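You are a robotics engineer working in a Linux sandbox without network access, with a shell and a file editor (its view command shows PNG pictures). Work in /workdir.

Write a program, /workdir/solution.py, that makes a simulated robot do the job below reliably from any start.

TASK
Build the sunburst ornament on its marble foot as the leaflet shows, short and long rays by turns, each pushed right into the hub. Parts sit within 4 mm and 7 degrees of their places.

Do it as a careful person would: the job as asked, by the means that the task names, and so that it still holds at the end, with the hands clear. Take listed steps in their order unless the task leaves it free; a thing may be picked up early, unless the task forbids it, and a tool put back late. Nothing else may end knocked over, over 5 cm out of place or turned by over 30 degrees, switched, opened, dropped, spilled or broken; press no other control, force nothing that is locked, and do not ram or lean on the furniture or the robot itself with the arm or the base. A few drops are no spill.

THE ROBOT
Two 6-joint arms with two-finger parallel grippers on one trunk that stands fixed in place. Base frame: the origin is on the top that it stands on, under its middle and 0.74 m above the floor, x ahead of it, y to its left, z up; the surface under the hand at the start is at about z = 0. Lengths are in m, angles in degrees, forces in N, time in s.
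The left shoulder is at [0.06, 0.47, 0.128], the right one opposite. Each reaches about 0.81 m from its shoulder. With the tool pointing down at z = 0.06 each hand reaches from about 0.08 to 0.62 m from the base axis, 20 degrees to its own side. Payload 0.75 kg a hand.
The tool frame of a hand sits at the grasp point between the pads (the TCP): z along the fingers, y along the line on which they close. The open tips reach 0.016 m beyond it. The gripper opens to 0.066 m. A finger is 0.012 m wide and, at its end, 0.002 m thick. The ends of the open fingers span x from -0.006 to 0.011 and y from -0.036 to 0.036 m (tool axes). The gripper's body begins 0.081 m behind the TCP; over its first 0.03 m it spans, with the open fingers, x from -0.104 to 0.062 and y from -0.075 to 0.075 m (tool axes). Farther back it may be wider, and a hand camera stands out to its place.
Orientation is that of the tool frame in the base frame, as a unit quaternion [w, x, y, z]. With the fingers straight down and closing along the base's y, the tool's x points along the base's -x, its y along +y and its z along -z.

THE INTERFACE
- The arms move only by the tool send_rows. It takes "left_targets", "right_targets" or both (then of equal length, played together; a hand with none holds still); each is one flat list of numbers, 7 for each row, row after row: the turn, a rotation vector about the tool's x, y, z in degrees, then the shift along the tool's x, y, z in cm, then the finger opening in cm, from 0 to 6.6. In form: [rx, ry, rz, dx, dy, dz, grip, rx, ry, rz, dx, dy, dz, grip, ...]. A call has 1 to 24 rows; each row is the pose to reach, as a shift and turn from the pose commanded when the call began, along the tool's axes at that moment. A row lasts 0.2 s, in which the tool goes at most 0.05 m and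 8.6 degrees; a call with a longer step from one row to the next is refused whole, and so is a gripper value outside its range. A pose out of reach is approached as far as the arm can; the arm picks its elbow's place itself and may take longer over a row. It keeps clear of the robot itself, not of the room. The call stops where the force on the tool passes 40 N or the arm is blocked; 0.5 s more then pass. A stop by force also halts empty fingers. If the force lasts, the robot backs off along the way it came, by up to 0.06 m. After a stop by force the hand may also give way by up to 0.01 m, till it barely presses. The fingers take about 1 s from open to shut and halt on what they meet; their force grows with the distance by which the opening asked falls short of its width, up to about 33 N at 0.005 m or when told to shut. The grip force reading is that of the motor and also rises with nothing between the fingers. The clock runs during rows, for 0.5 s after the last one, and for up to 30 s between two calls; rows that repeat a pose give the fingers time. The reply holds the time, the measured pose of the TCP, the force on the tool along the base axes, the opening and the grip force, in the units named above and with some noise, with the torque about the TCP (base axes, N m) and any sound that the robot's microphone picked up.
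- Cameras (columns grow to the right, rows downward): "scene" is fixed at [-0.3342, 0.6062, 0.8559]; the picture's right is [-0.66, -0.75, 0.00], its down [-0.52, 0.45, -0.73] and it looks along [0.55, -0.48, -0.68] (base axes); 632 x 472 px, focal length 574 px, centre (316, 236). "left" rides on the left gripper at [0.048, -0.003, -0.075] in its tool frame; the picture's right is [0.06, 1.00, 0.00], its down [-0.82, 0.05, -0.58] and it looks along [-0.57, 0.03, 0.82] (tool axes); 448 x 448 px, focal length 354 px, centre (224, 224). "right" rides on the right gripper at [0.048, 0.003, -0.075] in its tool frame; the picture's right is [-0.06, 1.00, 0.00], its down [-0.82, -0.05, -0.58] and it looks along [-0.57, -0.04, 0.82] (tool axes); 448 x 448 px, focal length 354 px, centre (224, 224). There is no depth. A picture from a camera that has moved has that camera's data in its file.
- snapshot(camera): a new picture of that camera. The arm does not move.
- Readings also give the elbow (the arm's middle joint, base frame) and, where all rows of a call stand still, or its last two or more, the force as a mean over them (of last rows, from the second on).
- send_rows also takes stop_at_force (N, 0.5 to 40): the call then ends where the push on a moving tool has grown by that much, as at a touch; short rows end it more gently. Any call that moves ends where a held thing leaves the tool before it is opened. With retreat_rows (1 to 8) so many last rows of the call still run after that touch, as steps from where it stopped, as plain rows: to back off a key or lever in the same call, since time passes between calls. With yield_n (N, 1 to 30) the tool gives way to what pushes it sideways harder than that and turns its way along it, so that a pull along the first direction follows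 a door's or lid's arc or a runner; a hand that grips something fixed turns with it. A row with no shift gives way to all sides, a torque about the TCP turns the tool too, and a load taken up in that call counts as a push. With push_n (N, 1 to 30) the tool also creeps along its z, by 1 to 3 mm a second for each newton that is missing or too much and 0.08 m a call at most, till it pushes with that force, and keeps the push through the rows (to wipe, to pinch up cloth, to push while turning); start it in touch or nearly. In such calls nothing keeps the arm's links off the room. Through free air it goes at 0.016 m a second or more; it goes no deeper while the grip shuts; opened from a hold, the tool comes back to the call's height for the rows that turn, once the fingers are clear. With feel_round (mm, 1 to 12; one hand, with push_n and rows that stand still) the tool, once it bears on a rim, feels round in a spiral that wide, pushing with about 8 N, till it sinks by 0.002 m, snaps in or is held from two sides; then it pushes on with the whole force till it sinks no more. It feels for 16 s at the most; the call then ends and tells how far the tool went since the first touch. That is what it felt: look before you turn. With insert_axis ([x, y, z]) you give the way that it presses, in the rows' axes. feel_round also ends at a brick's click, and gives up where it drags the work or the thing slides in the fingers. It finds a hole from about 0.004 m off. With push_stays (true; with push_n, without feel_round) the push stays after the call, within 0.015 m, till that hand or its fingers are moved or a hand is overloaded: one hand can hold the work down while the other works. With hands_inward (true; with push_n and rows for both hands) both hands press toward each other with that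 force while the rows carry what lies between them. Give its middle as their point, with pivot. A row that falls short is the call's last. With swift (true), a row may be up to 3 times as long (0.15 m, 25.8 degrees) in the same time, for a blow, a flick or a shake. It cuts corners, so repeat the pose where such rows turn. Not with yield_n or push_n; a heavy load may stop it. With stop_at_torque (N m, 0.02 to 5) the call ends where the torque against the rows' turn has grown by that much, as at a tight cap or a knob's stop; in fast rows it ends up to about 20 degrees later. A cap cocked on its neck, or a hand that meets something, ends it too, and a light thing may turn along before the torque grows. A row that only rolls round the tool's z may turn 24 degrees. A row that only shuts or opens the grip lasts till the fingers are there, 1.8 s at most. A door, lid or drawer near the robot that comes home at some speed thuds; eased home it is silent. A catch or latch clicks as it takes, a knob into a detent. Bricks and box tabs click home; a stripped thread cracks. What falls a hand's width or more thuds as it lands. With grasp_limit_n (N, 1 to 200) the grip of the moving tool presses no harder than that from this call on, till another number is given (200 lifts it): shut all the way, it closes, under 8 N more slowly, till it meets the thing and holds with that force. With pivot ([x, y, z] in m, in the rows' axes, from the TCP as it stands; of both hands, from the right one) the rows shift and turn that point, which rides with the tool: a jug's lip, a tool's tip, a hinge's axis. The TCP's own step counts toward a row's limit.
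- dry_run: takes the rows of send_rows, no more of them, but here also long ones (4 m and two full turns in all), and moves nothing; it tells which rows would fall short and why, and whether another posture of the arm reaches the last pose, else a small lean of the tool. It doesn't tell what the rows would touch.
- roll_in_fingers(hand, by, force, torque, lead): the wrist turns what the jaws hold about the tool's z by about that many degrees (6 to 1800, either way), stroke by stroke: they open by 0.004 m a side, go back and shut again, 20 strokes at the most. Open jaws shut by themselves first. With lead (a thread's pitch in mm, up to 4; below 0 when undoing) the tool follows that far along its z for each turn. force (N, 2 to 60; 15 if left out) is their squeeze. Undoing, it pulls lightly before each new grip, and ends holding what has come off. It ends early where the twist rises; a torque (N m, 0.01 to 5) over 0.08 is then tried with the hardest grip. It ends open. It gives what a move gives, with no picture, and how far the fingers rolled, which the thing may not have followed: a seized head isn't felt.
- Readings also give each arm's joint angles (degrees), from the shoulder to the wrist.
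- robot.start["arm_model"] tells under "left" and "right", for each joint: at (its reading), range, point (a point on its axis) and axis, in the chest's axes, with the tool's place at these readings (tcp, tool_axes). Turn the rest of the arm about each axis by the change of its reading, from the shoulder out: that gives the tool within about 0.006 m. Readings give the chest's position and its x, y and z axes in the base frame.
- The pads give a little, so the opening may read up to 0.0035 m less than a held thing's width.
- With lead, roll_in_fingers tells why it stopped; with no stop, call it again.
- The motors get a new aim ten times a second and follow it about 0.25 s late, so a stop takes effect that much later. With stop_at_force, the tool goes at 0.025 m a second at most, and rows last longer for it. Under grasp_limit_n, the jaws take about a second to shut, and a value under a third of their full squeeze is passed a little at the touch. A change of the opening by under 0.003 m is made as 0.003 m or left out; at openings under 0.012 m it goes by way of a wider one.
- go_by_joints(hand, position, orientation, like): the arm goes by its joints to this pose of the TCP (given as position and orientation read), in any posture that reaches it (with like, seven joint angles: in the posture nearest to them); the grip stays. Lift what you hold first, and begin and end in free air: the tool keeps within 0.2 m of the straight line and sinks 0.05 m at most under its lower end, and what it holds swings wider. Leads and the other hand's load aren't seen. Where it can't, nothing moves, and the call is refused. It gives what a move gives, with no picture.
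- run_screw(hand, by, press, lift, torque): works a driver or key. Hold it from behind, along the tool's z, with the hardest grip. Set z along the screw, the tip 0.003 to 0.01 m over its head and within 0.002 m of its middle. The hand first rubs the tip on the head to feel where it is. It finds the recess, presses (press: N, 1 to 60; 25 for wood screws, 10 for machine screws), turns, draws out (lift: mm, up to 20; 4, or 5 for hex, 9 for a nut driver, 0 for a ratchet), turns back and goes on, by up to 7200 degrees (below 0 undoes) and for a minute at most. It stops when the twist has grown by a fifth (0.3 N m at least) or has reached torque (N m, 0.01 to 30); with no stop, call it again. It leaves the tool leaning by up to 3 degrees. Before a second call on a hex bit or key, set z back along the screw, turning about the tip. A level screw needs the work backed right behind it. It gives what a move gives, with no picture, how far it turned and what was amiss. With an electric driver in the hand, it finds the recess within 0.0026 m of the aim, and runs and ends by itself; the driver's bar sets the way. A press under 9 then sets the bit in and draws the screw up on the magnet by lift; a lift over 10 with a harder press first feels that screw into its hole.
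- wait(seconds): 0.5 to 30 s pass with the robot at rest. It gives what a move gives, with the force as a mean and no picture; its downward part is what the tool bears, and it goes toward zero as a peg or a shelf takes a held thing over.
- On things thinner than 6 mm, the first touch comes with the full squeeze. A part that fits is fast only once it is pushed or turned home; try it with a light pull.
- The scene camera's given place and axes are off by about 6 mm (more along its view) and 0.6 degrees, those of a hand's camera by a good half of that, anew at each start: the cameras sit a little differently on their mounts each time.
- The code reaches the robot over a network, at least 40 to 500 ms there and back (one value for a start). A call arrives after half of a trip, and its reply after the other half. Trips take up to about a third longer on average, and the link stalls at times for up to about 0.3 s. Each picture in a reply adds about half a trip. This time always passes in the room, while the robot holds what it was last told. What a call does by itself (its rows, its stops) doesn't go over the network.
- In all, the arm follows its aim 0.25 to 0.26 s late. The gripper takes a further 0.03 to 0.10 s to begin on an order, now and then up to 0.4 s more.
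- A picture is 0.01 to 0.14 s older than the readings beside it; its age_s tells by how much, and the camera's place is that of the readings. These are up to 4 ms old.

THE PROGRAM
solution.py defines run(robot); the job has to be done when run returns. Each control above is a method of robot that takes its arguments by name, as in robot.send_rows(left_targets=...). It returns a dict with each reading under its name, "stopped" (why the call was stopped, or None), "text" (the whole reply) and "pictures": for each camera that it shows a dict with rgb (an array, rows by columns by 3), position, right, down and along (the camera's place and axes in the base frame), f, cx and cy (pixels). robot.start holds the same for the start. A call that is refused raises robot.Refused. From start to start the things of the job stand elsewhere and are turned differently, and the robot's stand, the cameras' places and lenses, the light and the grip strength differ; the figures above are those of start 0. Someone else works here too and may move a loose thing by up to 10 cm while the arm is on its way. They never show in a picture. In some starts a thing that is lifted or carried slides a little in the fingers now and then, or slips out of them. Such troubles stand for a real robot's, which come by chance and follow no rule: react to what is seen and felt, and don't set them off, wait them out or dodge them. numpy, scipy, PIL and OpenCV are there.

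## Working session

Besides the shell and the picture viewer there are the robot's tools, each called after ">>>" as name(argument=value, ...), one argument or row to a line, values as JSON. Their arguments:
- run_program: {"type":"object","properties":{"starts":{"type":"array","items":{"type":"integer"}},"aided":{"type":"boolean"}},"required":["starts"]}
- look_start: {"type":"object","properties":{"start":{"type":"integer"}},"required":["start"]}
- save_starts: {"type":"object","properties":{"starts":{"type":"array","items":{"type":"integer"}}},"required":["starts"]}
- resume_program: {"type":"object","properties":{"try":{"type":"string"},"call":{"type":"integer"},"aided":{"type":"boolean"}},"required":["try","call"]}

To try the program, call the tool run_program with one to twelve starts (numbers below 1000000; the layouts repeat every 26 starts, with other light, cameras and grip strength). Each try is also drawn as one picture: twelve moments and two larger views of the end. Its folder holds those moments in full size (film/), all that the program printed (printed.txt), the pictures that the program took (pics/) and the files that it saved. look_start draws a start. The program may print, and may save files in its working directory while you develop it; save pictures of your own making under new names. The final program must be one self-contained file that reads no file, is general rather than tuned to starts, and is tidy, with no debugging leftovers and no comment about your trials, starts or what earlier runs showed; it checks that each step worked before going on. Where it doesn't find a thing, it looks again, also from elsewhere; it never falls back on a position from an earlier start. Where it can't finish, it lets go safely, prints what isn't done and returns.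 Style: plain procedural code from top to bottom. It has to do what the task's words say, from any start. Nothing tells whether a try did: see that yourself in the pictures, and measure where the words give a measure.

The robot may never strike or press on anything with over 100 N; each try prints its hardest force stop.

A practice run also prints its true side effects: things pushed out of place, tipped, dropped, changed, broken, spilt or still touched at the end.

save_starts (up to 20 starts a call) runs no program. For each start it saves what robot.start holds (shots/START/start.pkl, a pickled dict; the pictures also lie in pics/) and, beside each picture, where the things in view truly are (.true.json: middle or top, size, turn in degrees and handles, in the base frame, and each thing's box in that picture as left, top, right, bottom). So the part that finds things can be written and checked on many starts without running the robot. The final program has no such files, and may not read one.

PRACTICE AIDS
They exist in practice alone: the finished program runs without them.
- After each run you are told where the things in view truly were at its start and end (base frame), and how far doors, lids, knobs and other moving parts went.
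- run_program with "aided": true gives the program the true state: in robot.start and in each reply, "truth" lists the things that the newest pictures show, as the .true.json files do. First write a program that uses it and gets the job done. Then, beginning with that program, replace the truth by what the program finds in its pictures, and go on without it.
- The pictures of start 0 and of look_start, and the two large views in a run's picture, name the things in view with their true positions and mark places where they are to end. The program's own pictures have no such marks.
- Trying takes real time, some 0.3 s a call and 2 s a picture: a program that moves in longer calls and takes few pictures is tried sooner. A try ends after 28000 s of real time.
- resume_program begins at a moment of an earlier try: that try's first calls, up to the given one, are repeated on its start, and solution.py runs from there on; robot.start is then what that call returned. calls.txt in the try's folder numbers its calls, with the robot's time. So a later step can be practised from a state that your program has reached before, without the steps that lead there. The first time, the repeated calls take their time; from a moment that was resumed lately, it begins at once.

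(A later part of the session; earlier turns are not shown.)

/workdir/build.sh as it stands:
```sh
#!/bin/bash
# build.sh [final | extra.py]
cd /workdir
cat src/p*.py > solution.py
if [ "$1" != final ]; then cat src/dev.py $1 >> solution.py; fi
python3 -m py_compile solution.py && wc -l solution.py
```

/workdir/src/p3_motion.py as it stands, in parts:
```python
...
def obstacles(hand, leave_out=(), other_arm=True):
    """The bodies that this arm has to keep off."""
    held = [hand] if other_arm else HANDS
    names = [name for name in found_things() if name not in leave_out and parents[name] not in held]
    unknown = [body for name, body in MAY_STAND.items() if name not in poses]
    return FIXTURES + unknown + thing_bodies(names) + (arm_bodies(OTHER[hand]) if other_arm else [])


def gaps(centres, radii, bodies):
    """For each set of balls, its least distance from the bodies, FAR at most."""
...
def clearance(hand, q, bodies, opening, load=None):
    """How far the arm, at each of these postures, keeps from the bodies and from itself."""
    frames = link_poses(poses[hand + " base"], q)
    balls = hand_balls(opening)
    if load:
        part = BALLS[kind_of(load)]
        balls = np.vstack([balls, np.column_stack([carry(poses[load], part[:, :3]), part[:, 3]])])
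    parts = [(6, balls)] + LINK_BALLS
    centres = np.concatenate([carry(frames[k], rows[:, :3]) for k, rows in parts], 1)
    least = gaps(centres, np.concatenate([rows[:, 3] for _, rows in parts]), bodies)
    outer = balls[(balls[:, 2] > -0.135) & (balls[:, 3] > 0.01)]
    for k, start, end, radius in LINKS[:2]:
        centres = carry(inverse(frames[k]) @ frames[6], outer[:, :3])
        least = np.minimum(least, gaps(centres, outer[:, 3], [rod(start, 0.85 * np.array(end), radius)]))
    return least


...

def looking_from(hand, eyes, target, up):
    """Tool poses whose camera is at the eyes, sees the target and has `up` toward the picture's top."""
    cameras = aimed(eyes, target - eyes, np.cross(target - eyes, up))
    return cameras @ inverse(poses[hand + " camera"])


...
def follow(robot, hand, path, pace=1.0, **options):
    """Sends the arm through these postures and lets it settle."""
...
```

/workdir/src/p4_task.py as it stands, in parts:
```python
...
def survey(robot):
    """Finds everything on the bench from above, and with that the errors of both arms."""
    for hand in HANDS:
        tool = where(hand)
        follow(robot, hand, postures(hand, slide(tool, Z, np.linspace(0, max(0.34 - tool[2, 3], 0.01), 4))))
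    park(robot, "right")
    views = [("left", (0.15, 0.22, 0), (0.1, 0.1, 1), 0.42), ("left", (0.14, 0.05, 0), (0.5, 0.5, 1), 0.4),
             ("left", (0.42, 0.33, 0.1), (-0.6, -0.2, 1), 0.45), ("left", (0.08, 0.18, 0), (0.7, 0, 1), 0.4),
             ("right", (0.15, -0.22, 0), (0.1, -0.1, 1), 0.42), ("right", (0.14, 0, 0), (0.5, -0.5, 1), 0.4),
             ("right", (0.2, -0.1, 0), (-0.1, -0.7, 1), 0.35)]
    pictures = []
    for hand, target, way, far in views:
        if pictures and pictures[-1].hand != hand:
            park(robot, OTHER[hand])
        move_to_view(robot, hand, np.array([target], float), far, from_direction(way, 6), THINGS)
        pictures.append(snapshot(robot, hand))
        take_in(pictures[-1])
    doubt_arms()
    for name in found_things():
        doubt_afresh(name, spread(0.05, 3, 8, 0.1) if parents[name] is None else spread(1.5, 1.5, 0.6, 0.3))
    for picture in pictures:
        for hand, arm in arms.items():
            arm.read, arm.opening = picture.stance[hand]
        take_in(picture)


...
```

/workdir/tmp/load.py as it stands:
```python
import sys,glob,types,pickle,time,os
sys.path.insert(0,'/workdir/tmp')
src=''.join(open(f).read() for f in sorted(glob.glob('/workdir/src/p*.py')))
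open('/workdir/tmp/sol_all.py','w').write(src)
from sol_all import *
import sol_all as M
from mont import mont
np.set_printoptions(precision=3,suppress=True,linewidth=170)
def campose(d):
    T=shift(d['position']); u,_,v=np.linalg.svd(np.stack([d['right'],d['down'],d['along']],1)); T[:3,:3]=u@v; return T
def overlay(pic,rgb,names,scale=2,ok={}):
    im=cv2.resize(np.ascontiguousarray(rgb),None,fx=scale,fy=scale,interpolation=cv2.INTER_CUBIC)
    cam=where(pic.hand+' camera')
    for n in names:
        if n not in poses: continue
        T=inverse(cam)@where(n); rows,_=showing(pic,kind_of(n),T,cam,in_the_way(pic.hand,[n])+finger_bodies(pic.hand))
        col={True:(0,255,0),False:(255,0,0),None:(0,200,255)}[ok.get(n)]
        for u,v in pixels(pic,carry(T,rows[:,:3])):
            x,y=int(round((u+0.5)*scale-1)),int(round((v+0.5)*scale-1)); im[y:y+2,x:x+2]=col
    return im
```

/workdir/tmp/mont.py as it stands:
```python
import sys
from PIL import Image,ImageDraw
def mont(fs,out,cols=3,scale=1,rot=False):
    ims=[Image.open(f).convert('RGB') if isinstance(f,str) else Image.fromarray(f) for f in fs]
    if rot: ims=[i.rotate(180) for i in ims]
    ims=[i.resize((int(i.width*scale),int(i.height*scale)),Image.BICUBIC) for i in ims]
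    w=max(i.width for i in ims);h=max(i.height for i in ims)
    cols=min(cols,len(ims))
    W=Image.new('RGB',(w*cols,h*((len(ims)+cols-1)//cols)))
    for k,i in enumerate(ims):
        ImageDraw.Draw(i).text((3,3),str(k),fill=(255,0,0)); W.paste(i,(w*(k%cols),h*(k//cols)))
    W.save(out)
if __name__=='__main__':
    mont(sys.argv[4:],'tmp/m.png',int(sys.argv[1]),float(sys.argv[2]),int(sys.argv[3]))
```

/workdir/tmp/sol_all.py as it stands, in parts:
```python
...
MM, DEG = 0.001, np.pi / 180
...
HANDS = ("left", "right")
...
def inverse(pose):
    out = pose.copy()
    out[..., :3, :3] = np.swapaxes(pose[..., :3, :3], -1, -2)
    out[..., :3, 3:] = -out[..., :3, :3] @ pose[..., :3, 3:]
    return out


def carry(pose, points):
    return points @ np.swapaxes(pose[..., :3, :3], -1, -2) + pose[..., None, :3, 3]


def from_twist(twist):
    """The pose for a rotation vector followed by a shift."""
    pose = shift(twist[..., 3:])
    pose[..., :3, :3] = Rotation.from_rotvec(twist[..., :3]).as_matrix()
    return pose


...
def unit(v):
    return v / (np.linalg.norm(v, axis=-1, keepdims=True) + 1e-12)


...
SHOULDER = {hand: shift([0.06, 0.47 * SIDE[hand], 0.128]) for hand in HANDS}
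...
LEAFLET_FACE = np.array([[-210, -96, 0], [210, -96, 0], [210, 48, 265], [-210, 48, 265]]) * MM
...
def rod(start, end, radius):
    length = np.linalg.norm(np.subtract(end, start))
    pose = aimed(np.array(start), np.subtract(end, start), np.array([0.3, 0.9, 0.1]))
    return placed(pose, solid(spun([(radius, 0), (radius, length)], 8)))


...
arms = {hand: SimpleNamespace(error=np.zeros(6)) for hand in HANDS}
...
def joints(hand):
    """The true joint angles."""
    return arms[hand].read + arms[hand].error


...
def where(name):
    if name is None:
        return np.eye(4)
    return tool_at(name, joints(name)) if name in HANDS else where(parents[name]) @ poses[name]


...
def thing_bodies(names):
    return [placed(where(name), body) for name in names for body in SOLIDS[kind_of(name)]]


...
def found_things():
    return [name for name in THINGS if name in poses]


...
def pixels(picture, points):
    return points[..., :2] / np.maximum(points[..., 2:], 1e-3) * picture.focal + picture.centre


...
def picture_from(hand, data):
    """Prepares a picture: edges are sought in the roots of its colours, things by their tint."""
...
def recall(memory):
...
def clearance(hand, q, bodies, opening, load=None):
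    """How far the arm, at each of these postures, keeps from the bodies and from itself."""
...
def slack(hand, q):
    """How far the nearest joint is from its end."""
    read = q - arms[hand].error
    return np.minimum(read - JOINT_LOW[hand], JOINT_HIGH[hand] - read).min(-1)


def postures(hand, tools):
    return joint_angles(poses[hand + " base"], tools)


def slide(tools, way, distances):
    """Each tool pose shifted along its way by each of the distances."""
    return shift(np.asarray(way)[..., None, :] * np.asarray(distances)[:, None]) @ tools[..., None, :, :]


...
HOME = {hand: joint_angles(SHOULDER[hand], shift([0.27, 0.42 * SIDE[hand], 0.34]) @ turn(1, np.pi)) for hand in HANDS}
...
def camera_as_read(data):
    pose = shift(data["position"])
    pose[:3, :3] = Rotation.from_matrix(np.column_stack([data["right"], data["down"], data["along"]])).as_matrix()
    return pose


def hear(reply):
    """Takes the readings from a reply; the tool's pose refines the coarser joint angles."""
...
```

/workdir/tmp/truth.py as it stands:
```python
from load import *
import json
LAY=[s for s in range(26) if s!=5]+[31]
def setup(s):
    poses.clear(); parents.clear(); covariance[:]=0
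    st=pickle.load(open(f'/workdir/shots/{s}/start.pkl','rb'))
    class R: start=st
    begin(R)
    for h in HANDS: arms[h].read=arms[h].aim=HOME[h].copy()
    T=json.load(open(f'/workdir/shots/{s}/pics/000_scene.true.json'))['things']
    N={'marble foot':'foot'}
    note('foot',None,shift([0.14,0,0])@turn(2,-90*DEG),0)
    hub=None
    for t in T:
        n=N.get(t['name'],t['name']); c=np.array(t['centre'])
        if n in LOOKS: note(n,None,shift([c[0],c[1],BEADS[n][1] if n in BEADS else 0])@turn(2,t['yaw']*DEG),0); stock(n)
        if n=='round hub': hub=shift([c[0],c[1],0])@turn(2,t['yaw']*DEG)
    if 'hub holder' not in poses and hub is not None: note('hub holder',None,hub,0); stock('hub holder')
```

>>> run_program(
  starts=[10],
  aided=true,
)

```text
start 10: the program ran to its end; ended at 0 s after 0 calls; force stops 0; side effects: none; picture: runs/013_start10/film.png
truly, at the start (base frame, m): large bead middle [0.232, 0.004, 0.016], turned -49.0 degrees; small bead middle [0.306, 0.085, 0.011], turned -100.0 degrees; round hub middle [0.212, 0.267, 0.064], turned -101.0 degrees; short ray middle [0.227, -0.117, 0.049], turned -129.0 degrees; long ray middle [0.251, -0.167, 0.066], turned -129.0 degrees; short ray middle [0.2, -0.151, 0.049], turned -129.0 degrees; long ray middle [0.224, -0.199, 0.066], turned -129.0 degrees; short ray middle [0.172, -0.185, 0.049], turned -129.0 degrees; long ray middle [0.199, -0.237, 0.066], turned -129.0 degrees; short ray middle [0.144, -0.219, 0.049], turned -129.0 degrees; marble foot middle [0.14, 0.1, 0.053], turned -90.0 degrees; hub holder middle [0.212, 0.267, 0.019], turned -101.0 degrees; ray holder middle [0.206, -0.184, 0.014], turned -129.0 degrees; leaflet middle [0.466, 0.413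, 0.133], turned -76.0 degrees
truly, at the end (base frame, m): large bead middle [0.232, 0.004, 0.016], turned -49.0 degrees; small bead middle [0.306, 0.085, 0.011], turned -100.0 degrees; round hub middle [0.212, 0.267, 0.064], turned -101.0 degrees; short ray middle [0.227, -0.117, 0.049], turned -129.0 degrees; long ray middle [0.251, -0.167, 0.066], turned -129.0 degrees; short ray middle [0.2, -0.151, 0.049], turned -129.0 degrees; long ray middle [0.224, -0.199, 0.066], turned -129.0 degrees; short ray middle [0.172, -0.185, 0.049], turned -129.0 degrees; long ray middle [0.199, -0.237, 0.066], turned -129.0 degrees; short ray middle [0.144, -0.219, 0.049], turned -129.0 degrees; marble foot middle [0.14, 0.1, 0.053], turned -90.0 degrees; hub holder middle [0.212, 0.267, 0.019], turned -101.0 degrees; ray holder middle [0.206, -0.184, 0.014], turned -129.0 degrees; leaflet middle [0.466, 0.413, 0.133], turned -76.0 degrees
: RuntimeWarning: invalid value encountered in det
  r = _umath_linalg.det(a, signature=signature)
Traceback (most recent call last):
  File "solution.py", line 1325, in run
    (dev_main if "dev_main" in globals() else _run)(Spy(robot))
    ~~~~~~~~~~~~~~~~~~~~~~~~~~~~~~~~~~~~~~~~~~~~~~~^^^^^^^^^^^^
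  File "solution.py", line 1217, in run
    survey(robot)
    ~~~~~~^^^^^^^
  File "solution.py", line 1264, in <lambda>
    g = globals()[name]; globals()[name] = lambda *a, **k: f(g, *a, **k)
                                                           ~^^^^^^^^^^^^
  File "solution.py", line 1312, in _
    g(robot); DEV.fits.clear(); dev_state(); dev_save("survey")
    ~^^^^^^^
  File "solution.py", line 1057, in survey
    follow(robot, hand, postures(hand, slide(tool, Z, np.linspace(0, max(0.34 - tool[2, 3], 0.01), 4))))
    ~~~~~~^^^^^^^^^^^^^^^^^^^^^^^^^^^^^^^^^^^^^^^^^^^^^^^^^^^^^^^^^^^^^^^^^^^^^^^^^^^^^^^^^^^^^^^^^^^^^^
  File "solution.py", line 1264, in <lambda>
    g = globals()[name]; globals()[name] = lambda *a, **k: f(g, *a, **k)
                                                           ~^^^^^^^^^^^^
  File "solution.py", line 1283, in _
    r = g(robot, hand, path, *a, **k); arm = arms[hand]
  File "solution.py", line 930, in follow
    steps = small_steps(hand, np.vstack([path, path[-1]]) - arm.error, pace)
  File "solution.py", line 905, in small_steps
    twists = to_twist(inverse(tools[:-1]) @ tools[1:])
  File "solution.py", line 64, in to_twist
    return np.concatenate([Rotation.from_matrix(pose[..., :3, :3]).as_rotvec(), pose[..., :3, 3]], -1)
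                           ~~~~~~~~~~~~~~~~~~~~^^^^^^^^^^^^^^^^^^^
  File "scipy/spatial/transform/_rotation.pyx", line 1159, in scipy.spatial.transform._rotation.Rotation.from_matrix
numpy.linalg.LinAlgError: SVD did not converge
[0 t0 r0]    left [0. 0. 0. 0. 0. 0.] +- [0.8 0.8 0.8 2.2 2.2 2.2] cam [-0.  0.  0.] rot [0. 0. 0.]
[0 t0 r0]    right [0. 0. 0. 0. 0. 0.] +- [0.8 0.8 0.8 2.2 2.2 2.2] cam [ 0. -0.  0.] rot [0. 0. 0.]
[0 t0 r0] END
```

```bash
cd /workdir; cat > tmp/t4.py <<'E'
from truth import *
for s in LAY:
    setup(s); st=pickle.load(open(f'/workdir/shots/{s}/start.pkl','rb')); hear(st); o=''
    for h in HANDS:
        T=where(h); q=joints(h); up=postures(h,slide(T,Z,np.linspace(0,0.15,16))); n=(slack(h,up)>0).sum()
        B=thing_bodies(found_things())
        line=np.linspace(q,HOME[h],20)
        o+=f" {h} {T[:3,3]*1000} z {T[:3,2].round(1)} up {n} gap {clearance(h,q[None],B,0.066)[0]*1000:.0f} line {clearance(h,line,B,0.066).min()*1000:.0f}"
    print(s,o,where('leaflet')[:2,3])
E
python3 tmp/t4.py
```

```text
0  left [395.423 470.457 203.394] z [-0.  0. -1.] up 16 gap 3 line 3 right [ 303.888 -287.098  305.987] z [-0. -0. -1.] up 8 gap 12 line 9 [0.409 0.375]
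1  left [395.025 469.698 203.531] z [-0.  0. -1.] up 16 gap -1 line -1 right [ 307.922 -282.681  340.81 ] z [-0. -0. -1.] up 5 gap 10 line 9 [0.448 0.309]
2  left [333.1   114.399 220.633] z [-0.  0. -1.] up 9 gap 9 line 8 right [ 323.623 -139.444  220.326] z [-0. -0. -1.] up 12 gap 13 line 9 [0.36  0.493]
3  left [396.947 469.301 303.995] z [-0.  0. -1.] up 8 gap 10 line 8 right [ 313.985 -470.773  310.073] z [-0. -0. -1.] up 9 gap 10 line 9 [0.397 0.284]
4  left [318.633 150.356 221.11 ] z [-0.  0. -1.] up 13 gap 14 line 8 right [ 322.305 -142.416  220.668] z [-0. -0. -1.] up 12 gap 13 line 9 [0.435 0.409]
6  left [287.587  14.199 219.028] z [-0.  0. -1.] up 0 gap 6 line 6 right [ 378.3   -435.383  287.285] z [-0. -0. -1.] up 10 gap 11 line 9 [0.433 0.275]
7  left [395.262 469.168 203.095] z [-0.  0. -1.] up 16 gap -2 line -2 right [ 293.317 -407.828  322.841] z [-0. -0. -1.] up 7 gap 10 line 9 [0.444 0.234]
8  left [337.29  102.697 220.133] z [-0.  0. -1.] up 7 gap 8 line 8 right [ 307.328 -174.068  289.033] z [-0. -0. -1.] up 8 gap 12 line 9 [0.411 0.2  ]
9  left [396.14  469.823 244.052] z [-0.  0. -1.] up 14 gap 8 line 8 right [ 324.535 -332.593  250.311] z [-0. -0. -1.] up 14 gap 15 line 9 [0.441 0.281]
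10  left [340.136  92.908 220.131] z [-0.  0. -1.] up 6 gap 8 line 8 right [ 328.639 -258.167  284.473] z [-0. -0. -1.] up 10 gap 12 line 9 [0.466 0.413]
11  left [275.501  84.535 273.567] z [-0.  0. -1.] up 4 gap 6 line 6 right [ 294.6   -195.026  279.887] z [-0. -0. -1.] up 10 gap 13 line 9 [0.415 0.349]
12  left [333.101 114.38  220.452] z [-0.  0. -1.] up 9 gap 9 line 8 right [ 328.415 -128.592  220.826] z [-0. -0. -1.] up 10 gap 13 line 9 [0.431 0.32 ]
13  left [341.671  86.071 219.659] z [-0.  0. -1.] up 5 gap 8 line 8 right [ 315.307 -158.752  251.299] z [-0. -0. -1.] up 11 gap 13 line 9 [0.442 0.244]
14  left [288.928  -3.637 219.252] z [-0.  0. -1.] up 0 gap 3 line 3 right [ 343.942 -355.848  305.145] z [-0. -0. -1.] up 9 gap 11 line 9 [0.434 0.364]
15  left [396.312 469.221 277.8  ] z [-0.  0. -1.] up 10 gap 11 line 8 right [ 392.378 -448.877  283.785] z [-0. -0. -1.] up 10 gap 11 line 9 [0.452 0.222]
16  left [365.884 381.855 269.28 ] z [-0.  0. -1.] up 12 gap 10 line 8 right [289.185   0.689 219.609] z [-0. -0. -1.] up 0 gap 8 line 8 [0.433 0.469]
17  left [346.708  61.973 219.144] z [-0.  0. -1.] up 2 gap 7 line 7 right [ 367.247 -198.291  221.346] z [-0. -0. -1.] up 13 gap 16 line 9 [0.419 0.323]
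18  left [378.522 277.054 254.805] z [-0.  0. -1.] up 12 gap 11 line 8 right [280.249 -69.491 267.828] z [-0. -0. -1.] up 3 gap 11 line 9 [0.447 0.462]
19  left [288.469  12.279 219.419] z [-0.  0. -1.] up 0 gap 6 line 6 right [ 300.063 -291.666  329.44 ] z [-0. -0. -1.] up 6 gap 10 line 9 [0.379 0.211]
20  left [285.348  38.658 268.223] z [-0.  0. -1.] up 0 gap 3 line 3 right [ 330.824 -298.088  269.515] z [-0. -0. -1.] up 12 gap 13 line 9 [0.452 0.235]
21  left [288.515  -5.26  219.331] z [-0.  0. -1.] up 0 gap 1 line 1 right [ 307.928 -365.192  288.724] z [-0. -0. -1.] up 11 gap 12 line 9 [0.409 0.382]
22  left [396.369 469.258 264.507] z [-0. -0. -1.] up 12 gap 11 line 8 right [ 251.899 -393.336  269.705] z [-0. -0. -1.] up 12 gap 12 line 9 [0.433 0.208]
23  left [331.339 120.599 260.412] z [-0.  0. -1.] up 5 gap 7 line 7 right [ 332.385 -116.518  220.238] z [-0. -0. -1.] up 9 gap 13 line 9 [0.402 0.333]
24  left [348.268  51.336 219.524] z [-0.  0. -1.] up 0 gap 6 line 6 right [ 356.391 -216.804  221.204] z [-0. -0. -1.] up 14 gap 18 line 9 [0.432 0.296]
25  left [500.072 469.878 201.465] z [-0. -0. -1.] up 12 gap 19 line -4 right [ 293.018 -355.034  317.102] z [-0. -0. -1.] up 8 gap 11 line 9 [0.391 0.247]
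31  left [299.42  469.916 248.462] z [-0.  0. -1.] up 15 gap 15 line 8 right [ 342.174 -390.604  252.706] z [-0. -0. -1.] up 14 gap 15 line 9 [0.368 0.354]
```

```bash
cd /workdir; python3 - <<'E'
s=open('src/p3_motion.py').read()
s=s.replace("least = np.minimum(least, gaps(centres, outer[:, 3], [rod(start, 0.85 * np.array(end), radius)]))","least = np.minimum(least, 4 * gaps(centres, outer[:, 3], [rod(start, 0.85 * np.array(end), radius - 0.003)]))")
s=s.replace('''def looking_from(''','''def way_up(hand):
    """Postures that lift the hand above everything on the bench, leaning it as the reach demands."""
    tool = where(hand)
    rise = max(0.33 - tool[2, 3], 0.01) * (Z - 0.1 * X)
    axis = unit(np.cross(tool[:3, 3] - SHOULDER[hand][:3, 3], Z))
    shares = np.linspace(0.25, 1, 4)[:, None]
    leans = np.arange(0, 60, 5)[:, None, None] * DEG * shares * axis
    tools = from_twist(np.concatenate([leans, 0 * leans], -1).reshape(-1, 6)).reshape(-1, 4, 4, 4) @ tool
    tools[..., :3, 3] = tool[:3, 3] + shares * rise
    paths = postures(hand, tools)
    return paths[np.argmax(np.isfinite(paths).all((1, 2)) & (slack(hand, paths[:, -1]) > 0))]


def looking_from(''')
open('src/p3_motion.py','w').write(s)
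s=open('src/p4_task.py').read()
s=s.replace('''        tool = where(hand)
        follow(robot, hand, postures(hand, slide(tool, Z, np.linspace(0, max(0.34 - tool[2, 3], 0.01), 4))))
''','''        follow(robot, hand, way_up(hand))
''')
open('src/p4_task.py','w').write(s)
E
cat > tmp/t4.py <<'E'
from truth import *
for s in LAY:
    setup(s); st=pickle.load(open(f'/workdir/shots/{s}/start.pkl','rb')); hear(st); o=''
    for h in HANDS:
        P=way_up(h); B=obstacles(h)
        o+=f" {h} gaps {clearance(h,np.vstack([joints(h),P]),B,0.066)*1000} q {np.degrees(P[-1]).round()}"; arms[h].read=P[-1]
    print(s,o)
E
python3 tmp/t4.py; ./build.sh
```

```text
0  left gaps [ 2.944  8.096 22.399 27.951 40.   ] q [  0.  -3.  74.   0. 110.   0.] right gaps [40. 40. 40. 40. 40.] q [ 37.  -7.  78.  -0. 109.  37.]
1  left gaps [-0.583  8.317 19.09  27.868 40.   ] q [ -0.  -3.  74.   0. 110.   0.] right gaps [40. 40. 40. 40. 40.] q [ 37.  -4.  71.   0. 114.  37.]
2  left gaps [40.    40.    39.432 33.841 24.553] q [-54.  21.  41.   0. 114. -53.] right gaps [40.    40.    40.    40.    36.286] q [ 53.  19.  44.   0. 118.  52.]
3  left gaps [20.961 24.629 28.297 31.966 35.634] q [ -0.  -1.  71.   0. 110.  -0.] right gaps [40. 40. 40. 40. 40.] q [ -0. -17.  88.  -0. 110.  -0.]
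4  left gaps [40.    40.    40.    33.62  21.653] q [-52.  15.  50.  -0. 116. -52.] right gaps [40.   40.   40.   40.   37.62] q [ 52.  18.  46.   0. 117.  52.]
6  left gaps [34.986 40.    40.    40.    40.   ] q [-65.  17.  50.   1.  89. -64.] right gaps [40. 40. 40. 40. 40.] q [  6.  -5.  76.  -0. 110.   6.]
7  left gaps [-1.823 14.448 40.    40.    40.   ] q [ -0.  -3.  74.   0. 110.  -0.] right gaps [40. 40. 40. 40. 40.] q [ 15. -19.  89.  -0. 110.  15.]
8  left gaps [30.543 40.    40.    38.752 34.82 ] q [-54.  19.  44.   0. 108. -54.] right gaps [40. 40. 40. 40. 40.] q [ 51.  10.  58.   0. 113.  50.]
9  left gaps [ 7.943 14.931 26.922 38.987 40.   ] q [ -0.  -2.  73.   0. 110.   0.] right gaps [40. 40. 40. 40. 40.] q [ 28.  -9.  81.   0. 109.  28.]
10  left gaps [40. 40. 40. 40. 40.] q [-55.  16.  49.   0. 100. -54.] right gaps [40. 40. 40. 40. 40.] q [ 39.  -0.  70.  -0. 111.  39.]
11  left gaps [35.495 33.67  31.472 28.785 25.43 ] q [-61.  20.  42.   0. 114. -61.] right gaps [40. 40. 40. 40. 40.] q [ 50.   4.  65.   0. 112.  50.]
12  left gaps [40.    40.    39.343 33.662 24.165] q [-54.  21.  40.   0. 114. -53.] right gaps [40. 40. 40. 40. 40.] q [ 53.  17.  47.   0. 112.  53.]
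13  left gaps [40. 40. 40. 40. 40.] q [-55.  18.  46.   0. 101. -55.] right gaps [40. 40. 40. 40. 40.] q [ 51.  13.  53.   0. 115.  51.]
14  left gaps [21.599 34.552 40.    40.    40.   ] q [-66.  22.  42.   1.  92. -65.] right gaps [40. 40. 40. 40. 40.] q [ 22.  -7.  78.  -0. 110.  22.]
15  left gaps [40. 40. 40. 40. 40.] q [ -0.  -2.  72.   0. 110.   0.] right gaps [40. 40. 40. 40. 40.] q [  4.  -2.  73.  -0. 110.   4.]
16  left gaps [40. 40. 40. 40. 40.] q [-16.  -5.  76.  -0. 110. -16.] right gaps [40. 40. 40. 40. 40.] q [65. 22. 43. -0. 91. 65.]
17  left gaps [38.568 40.    40.    40.    40.   ] q [-56.  20.  45.   0.  96. -56.] right gaps [40. 40. 40. 40. 40.] q [ 43.  14.  51.  -0. 116.  42.]
18  left gaps [40.    40.    40.    40.    35.918] q [-32.   6.  63.  -0. 112. -32.] right gaps [40. 40. 40. 40. 40.] q [ 62.  19.  44.  -0. 107.  62.]
19  left gaps [34.02  39.691 40.    40.    40.   ] q [-65.  18.  49.   1.  89. -64.] right gaps [40. 40. 40. 40. 40.] q [ 37.  -7.  77.  -0. 112.  37.]
20  left gaps [21.97  31.512 37.988 40.    40.   ] q [-63.  17.  49.   0.  95. -63.] right gaps [40. 40. 40. 40. 40.] q [ 33.  -5.  76.  -0. 110.  33.]
21  left gaps [16.996 33.379 40.    40.    40.   ] q [-66.  23.  41.   0.  92. -65.] right gaps [40. 40. 40. 40. 40.] q [ 23. -14.  86.  -0. 109.  23.]
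22  left gaps [40. 40. 40. 40. 40.] q [ -0.  -2.  72.  -0. 110.  -0.] right gaps [40. 40. 40. 40. 40.] q [ 23. -26.  95.  -0. 111.  22.]
23  left gaps [39.963 37.769 34.871 31.045 25.903] q [-53.  20.  42.  -0. 114. -53.] right gaps [40. 40. 40. 40. 40.] q [ 54.  20.  41.  -0. 114.  53.]
24  left gaps [35.456 38.305 40.    40.    40.   ] q [-57.  23.  40.   0.  98. -56.] right gaps [40. 40. 40. 40. 40.] q [ 42.   9.  58.   0. 113.  41.]
25  left gaps [19.378 19.992 20.624 38.202 40.   ] q [  0.  17.  48.  -0. 112.   0.] right gaps [40. 40. 40. 40. 40.] q [ 26. -15.  87.   0. 110.  26.]
31  left gaps [22.876 34.383 40.    40.    40.   ] q [ -0. -20.  91.   0. 110.   0.] right gaps [40. 40. 40. 40. 40.] q [ 16. -10.  82.   0. 109.  16.]
1340 solution.py
```

>>> run_program(
  starts=[10],
  aided=true,
)

```text
start 10: the program ran to its end; ended at 49 s after 27 calls; force stops 0; side effects: none; picture: runs/014_start10/film.png
truly, at the start (base frame, m): large bead middle [0.232, 0.004, 0.016], turned -49.0 degrees; small bead middle [0.306, 0.085, 0.011], turned -100.0 degrees; round hub middle [0.212, 0.267, 0.064], turned -101.0 degrees; short ray middle [0.227, -0.117, 0.049], turned -129.0 degrees; long ray middle [0.251, -0.167, 0.066], turned -129.0 degrees; short ray middle [0.2, -0.151, 0.049], turned -129.0 degrees; long ray middle [0.224, -0.199, 0.066], turned -129.0 degrees; short ray middle [0.172, -0.185, 0.049], turned -129.0 degrees; long ray middle [0.199, -0.237, 0.066], turned -129.0 degrees; short ray middle [0.144, -0.219, 0.049], turned -129.0 degrees; marble foot middle [0.14, 0.1, 0.053], turned -90.0 degrees; hub holder middle [0.212, 0.267, 0.019], turned -101.0 degrees; ray holder middle [0.206, -0.184, 0.014], turned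 -129.0 degrees; leaflet middle [0.466, 0.413, 0.133], turned -76.0 degrees
truly, at the end (base frame, m): large bead middle [0.232, 0.004, 0.016], turned -49.0 degrees; small bead middle [0.306, 0.085, 0.011], turned -100.0 degrees; round hub middle [0.212, 0.267, 0.064], turned -101.0 degrees; short ray middle [0.227, -0.117, 0.049], turned -129.0 degrees; long ray middle [0.251, -0.167, 0.066], turned -129.0 degrees; short ray middle [0.2, -0.151, 0.049], turned -129.0 degrees; long ray middle [0.224, -0.199, 0.066], turned -129.0 degrees; short ray middle [0.172, -0.185, 0.049], turned -129.0 degrees; long ray middle [0.199, -0.237, 0.066], turned -129.0 degrees; short ray middle [0.144, -0.219, 0.049], turned -129.0 degrees; ray holder middle [0.206, -0.184, 0.014], turned -129.0 degrees; leaflet middle [0.466, 0.413, 0.133], turned -76.0 degrees; hub holder middle [0.212, 0.267, 0.019], turned -101.0 degrees; marble foot middle [0.14, 0.1, 0.053], turned -90.0 degrees
                                                          ~^^^^^^^^^^^^
  File "solution.py", line 1327, in _
    DEV.seat = None; say("PICK", name); r = g(robot, name, seat, *a); say("  in hand", dev_fmt(poses[name])); dev_save("picked " + name); return r
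                                            ~^^^^^^^^^^^^^^^^^^^^^^^
  File "solution.py", line 1159, in pick
    grasp = tools[go(robot, hand, strokes, costs)]
                  ~~^^^^^^^^^^^^^^^^^^^^^^^^^^^^^
  File "solution.py", line 1276, in <lambda>
    g = globals()[name]; globals()[name] = lambda *a, **k: f(g, *a, **k)
                                                           ~^^^^^^^^^^^^
  File "solution.py", line 1307, in _
    dev_flush(); k = g(robot, hand, strokes, costs); say("go", hand, (strokes[k, 0] / DEG).round(), f"cost {costs[k]:.1f} best {costs.min():.1f} of {np.isfinite(costs).sum()}"); return k
                     ~^^^^^^^^^^^^^^^^^^^^^^^^^^^^^
  File "solution.py", line 976, in go
    raise Failed(f"the {hand} arm finds no way there")
<run_path>.Failed: the left arm finds no way there
[27 t49 r107]    foot on None [138.23 103.17  -0.23] rot [  0.04   0.   -89.86]
[27 t49 r107]    hub holder on None [209.98 270.52   0.01] rot [   0.01    0.   -100.33]
[27 t49 r107]    ray holder on None [ 205.13 -182.23   -0.04] rot [  -0.01   -0.04 -129.06]
[27 t49 r107]    large bead on None [230.82   6.35  15.98] rot [0.01 0.   5.51]
[27 t49 r107]    small bead on None [304.67  88.35  10.53] rot [ 0.    0.   -4.47]
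[27 t49 r107]    hub on hub holder [-0.34  0.03 62.64] rot [ 0.04  0.29 -0.07]
[27 t49 r107]    short ray 0 on ray holder [-66.2 -26.    8.9] rot [ 0.15 -0.19 -0.  ]
[27 t49 r107]    short ray 1 on ray holder [-22.09 -26.14   8.85] rot [-0.08 -0.04 -0.01]
[27 t49 r107]    short ray 2 on ray holder [ 21.93 -26.4    8.89] rot [-0.19  0.08  0.01]
[27 t49 r107]    short ray 3 on ray holder [ 66.09 -26.34   8.87] rot [-0.16  0.1  -0.03]
[27 t49 r107]    long ray 0 on ray holder [-44.28  25.93   8.9 ] rot [ 1.18  2.09 -0.  ]
[27 t49 r107]    long ray 1 on ray holder [-0.1  26.03  8.83] rot [ 1.93 -0.09 -0.01]
[27 t49 r107]    long ray 2 on ray holder [44.16 26.01  8.78] rot [-2.19  0.75 -0.01]
[27 t49 r107]    left [ 0.3  -0.47  0.45 -0.22  0.04  2.43] +- [0.33 0.31 0.17 0.08 0.05 0.35] cam [1.13 0.71 3.34] rot [-0.08  0.   -0.04]
[27 t49 r107]    right [ 0.28  0.5  -0.8  -0.06  0.57  0.11] +- [0.35 0.38 0.37 0.16 0.13 0.35] cam [ 2.67 -3.2   6.62] rot [0.31 0.34 0.04]
[27 t49 r107] END
```

```bash
cd /workdir; head -32 runs/014_start10/printed.txt | cut -c1-330; cat runs/014_start10/calls.txt | head -8; python3 tmp/mont.py 4 0.5 0 runs/014_start10/o*.jpg
```

```text
[4 t6 r9] dry: left hand would fall short: row 20, 21, 22, 23, 24 (row 20: joint 6 at its end (1 is at the shoulder); short by 0.003 m and 43.0 degrees; another posture of the arm reaches the last pose)
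[6 t10 r14] go left [ -55.  -33.  111.  -18.   74. -149.] cost 3.4 best 3.1 of 36
[7 t10 r18] pic 7 left foot:0.84/2 hubH:0.86/0 largebead:0.80/2 smallbead:0.65/0 hub:0.41/2
[9 t16 r24] go left [ -34.  -30.  123.  -58.   64. -115.] cost 3.9 best 3.9 of 54
[10 t16 r28] pic 10 left foot:0.77/3 hubH:0.95/3 rH:0.72/6 largebead:0.53/6 hub:0.63/0 sr0:0.49/1 sr1:0.52/1 sr2:0.49/1 sr3:0.57/0 lr0:0.55/2 lr1:0.68/1 lr2:0.74/1
[12 t22 r34] go left [-46. -24.  86.  -4. 101. -83.] cost 2.8 best 2.8 of 76
[13 t22 r36] pic 13 left hubH:0.94/1 leaflet:0.31/2 hub:0.47/1
[14 t22 r39] dry: left hand would fall short: row 19, 20, 21, 22, 23, 24 (row 19: joint 6 at its end (1 is at the shoulder); short by 0.005 m and 102.0 degrees; another posture of the arm reaches the last pose)
[16 t28 r43] go left [ -41.  -10.   91.  -41.   92. -134.] cost 3.9 best 3.9 of 41
[17 t28 r45] pic 17 left foot:0.79/3 hubH:0.81/0 largebead:0.56/5 hub:0.52/1
[20 t37 r53] go right [ 29. -13.  93.  43. 119.  65.] cost 2.7 best 2.7 of 110
[21 t37 r56] pic 21 right foot:0.90/0 rH:0.98/2 sr0:0.66/1 sr1:0.63/0 sr2:0.53/1 sr3:0.71/1 lr0:0.70/1 lr1:0.69/1 lr2:0.93/2
[23 t42 r61] go right [ 24.  -7. 103.  67.  85. 103.] cost 3.0 best 3.0 of 117
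[24 t42 r64] pic 24 right foot:0.85/2 hubH:0.81/1 rH:0.95/3 largebead:0.69/1 hub:0.60/0 sr0:0.62/1 sr1:0.63/1 sr2:0.61/1 sr3:0.77/0 lr0:0.72/2 lr1:0.74/0 lr2:0.82/0
[26 t49 r69] go right [ 44. -14. 114.  25.  90.  -6.] cost 2.5 best 2.5 of 129
[27 t49 r80]    foot on None [138.23 103.17  -0.23] rot [  0.04   0.   -89.86]
[27 t49 r80]    hub holder on None [209.98 270.52   0.01] rot [   0.01    0.   -100.33]
[27 t49 r80]    ray holder on None [ 205.13 -182.23   -0.04] rot [  -0.01   -0.04 -129.06]
[27 t49 r80]    large bead on None [230.82   6.35  15.98] rot [0.01 0.   5.51]
[27 t49 r80]    small bead on None [304.67  88.35  10.53] rot [ 0.    0.   -4.47]
[27 t49 r80]    hub on hub holder [-0.34  0.03 62.64] rot [ 0.04  0.29 -0.07]
[27 t49 r80]    short ray 0 on ray holder [-66.2 -26.    8.9] rot [ 0.15 -0.19 -0.  ]
[27 t49 r80]    short ray 1 on ray holder [-22.09 -26.14   8.85] rot [-0.08 -0.04 -0.01]
[27 t49 r80]    short ray 2 on ray holder [ 21.93 -26.4    8.89] rot [-0.19  0.08  0.01]
[27 t49 r80]    short ray 3 on ray holder [ 66.09 -26.34   8.87] rot [-0.16  0.1  -0.03]
[27 t49 r80]    long ray 0 on ray holder [-44.28  25.93   8.9 ] rot [ 1.18  2.09 -0.  ]
[27 t49 r80]    long ray 1 on ray holder [-0.1  26.03  8.83] rot [ 1.93 -0.09 -0.01]
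[27 t49 r80]    long ray 2 on ray holder [44.16 26.01  8.78] rot [-2.19  0.75 -0.01]
[27 t49 r80]    left [ 0.3  -0.47  0.45 -0.22  0.04  2.43] +- [0.33 0.31 0.17 0.08 0.05 0.35] cam [1.13 0.71 3.34] rot [-0.08  0.   -0.04]
[27 t49 r80]    right [ 0.28  0.5  -0.8  -0.06  0.57  0.11] +- [0.35 0.38 0.37 0.16 0.13 0.35] cam [ 2.67 -3.2   6.62] rot [0.31 0.34 0.04]
[27 t49 r80] pic 27 right 
[27 t49 r80] CHECKPOINT survey
1 1.7 s send_rows
2 3.5 s send_rows
3 5.5 s send_rows
4 6.0 s dry_run
5 6.3 s dry_run
6 10.2 s send_rows
7 10.5 s snapshot
8 13.6 s dry_run
```

View /workdir/tmp/m.png

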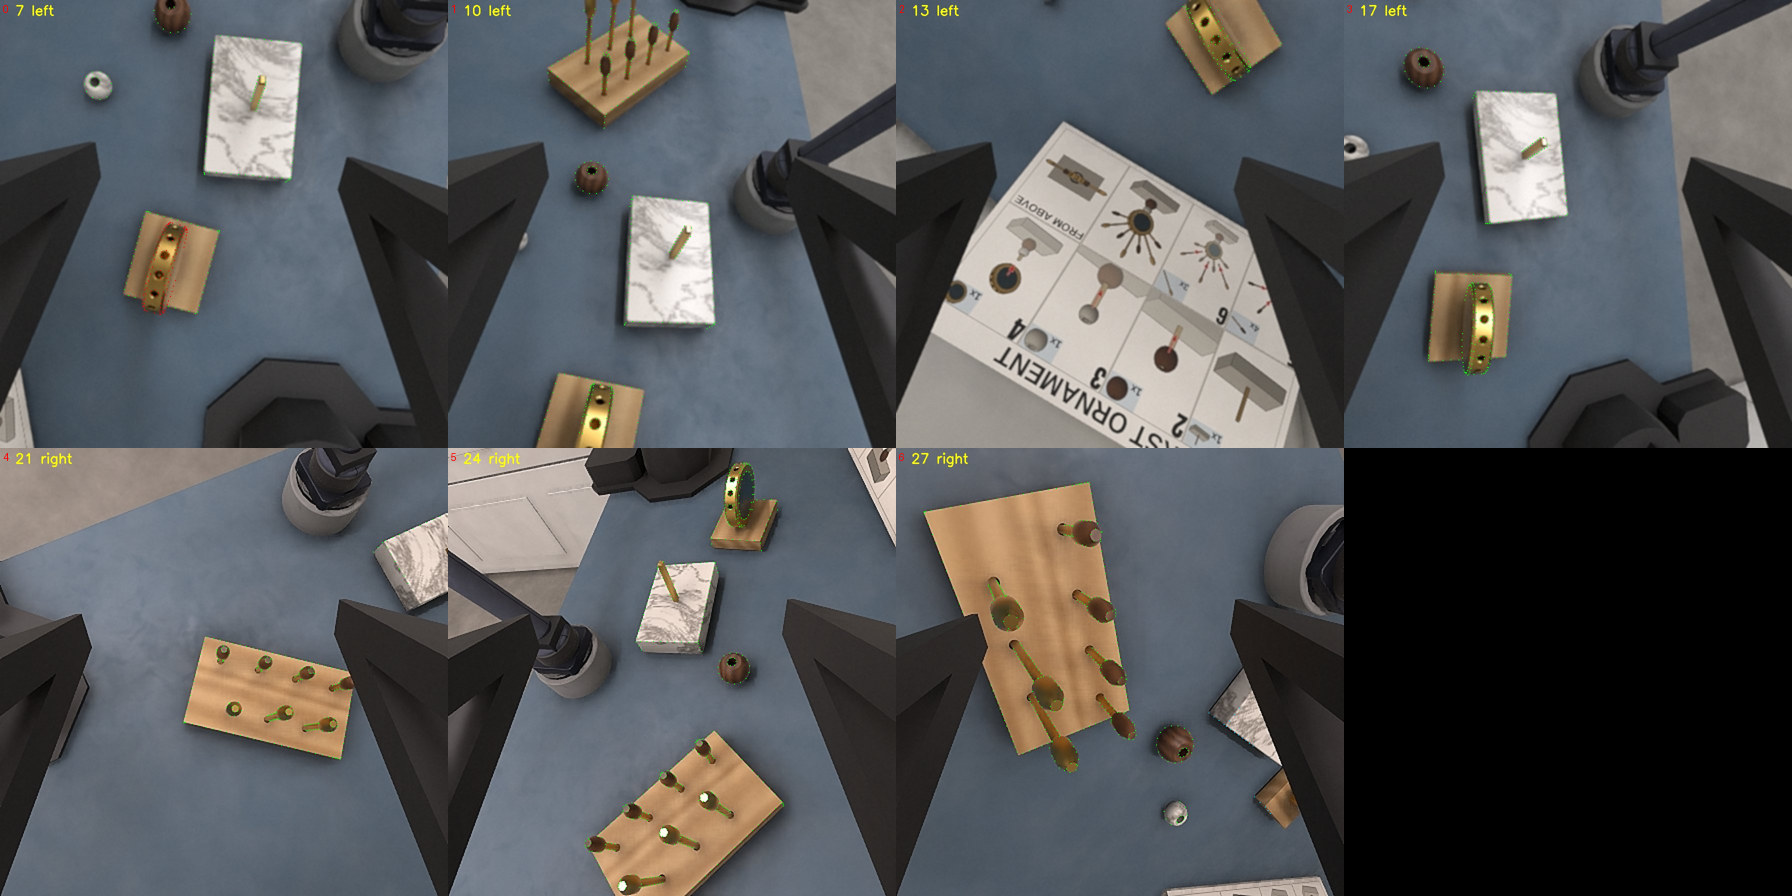

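```bash
cd /workdir; cat >> tmp/load.py <<'E'
import json
from PIL import Image
def ck(path):
    m,a,g=pickle.load(open(path,'rb'))
    for h in HANDS: vars(arms[h]).update(a[h])
    recall(m); vars(M).update(g)
def loadpic(run,n):
    f=[f for f in glob.glob(f'{run}/pics/{n:03d}_*.json') if 'true' not in f][0]; d=json.load(open(f)); h=f.split('_')[-1][:-5]
    d['rgb']=np.array(Image.open(f[:-5]+'.png').convert('RGB')); return h,d
E
ls runs/014_start10/pics | head -12; cat runs/014_start10/pics/013_left.json; cat > tmp/t5.py <<'E'
from truth import *
from scipy.optimize import minimize
from scipy.ndimage import map_coordinates
# fit the face corners to the scene pictures
R=[]
for s in LAY:
    setup(s); d=pickle.load(open(f'shots/{s}/start.pkl','rb'))['pictures']['scene']; p=picture_from('left',d); cam=camera_as_read(d)
    R.append((p,inverse(cam)@where('leaflet'),d['rgb']))
ims=[]
for p,T,rgb in R[2:26:3]:
    im=cv2.resize(rgb,None,fx=2,fy=2)
    for y,col in((0.048,(255,0,0)),(0.096,(0,255,0))):
        F=LEAFLET_FACE.copy(); F[2:,1]=y
        cv2.polylines(im,[(pixels(p,carry(T,F))*2).astype(np.int32)],True,col,1)
    c=(pixels(p,carry(T,np.array([[0,0,0.12]])))*2)[0].astype(int); im=cv2.copyMakeBorder(im,300,300,300,300,0); ims.append(im[c[1]+50:c[1]+550,c[0]+50:c[0]+550])
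mont(ims,'tmp/m.png',4,0.9)
E
python3 tmp/t5.py
```

```text
000_left.json
000_left.png
000_right.json
000_right.png
000_scene.json
000_scene.png
008_left.json
008_left.png
012_left.json
012_left.png
016_left.json
016_left.pngcat: runs/014_start10/pics/013_left.json: No such file or directory
```

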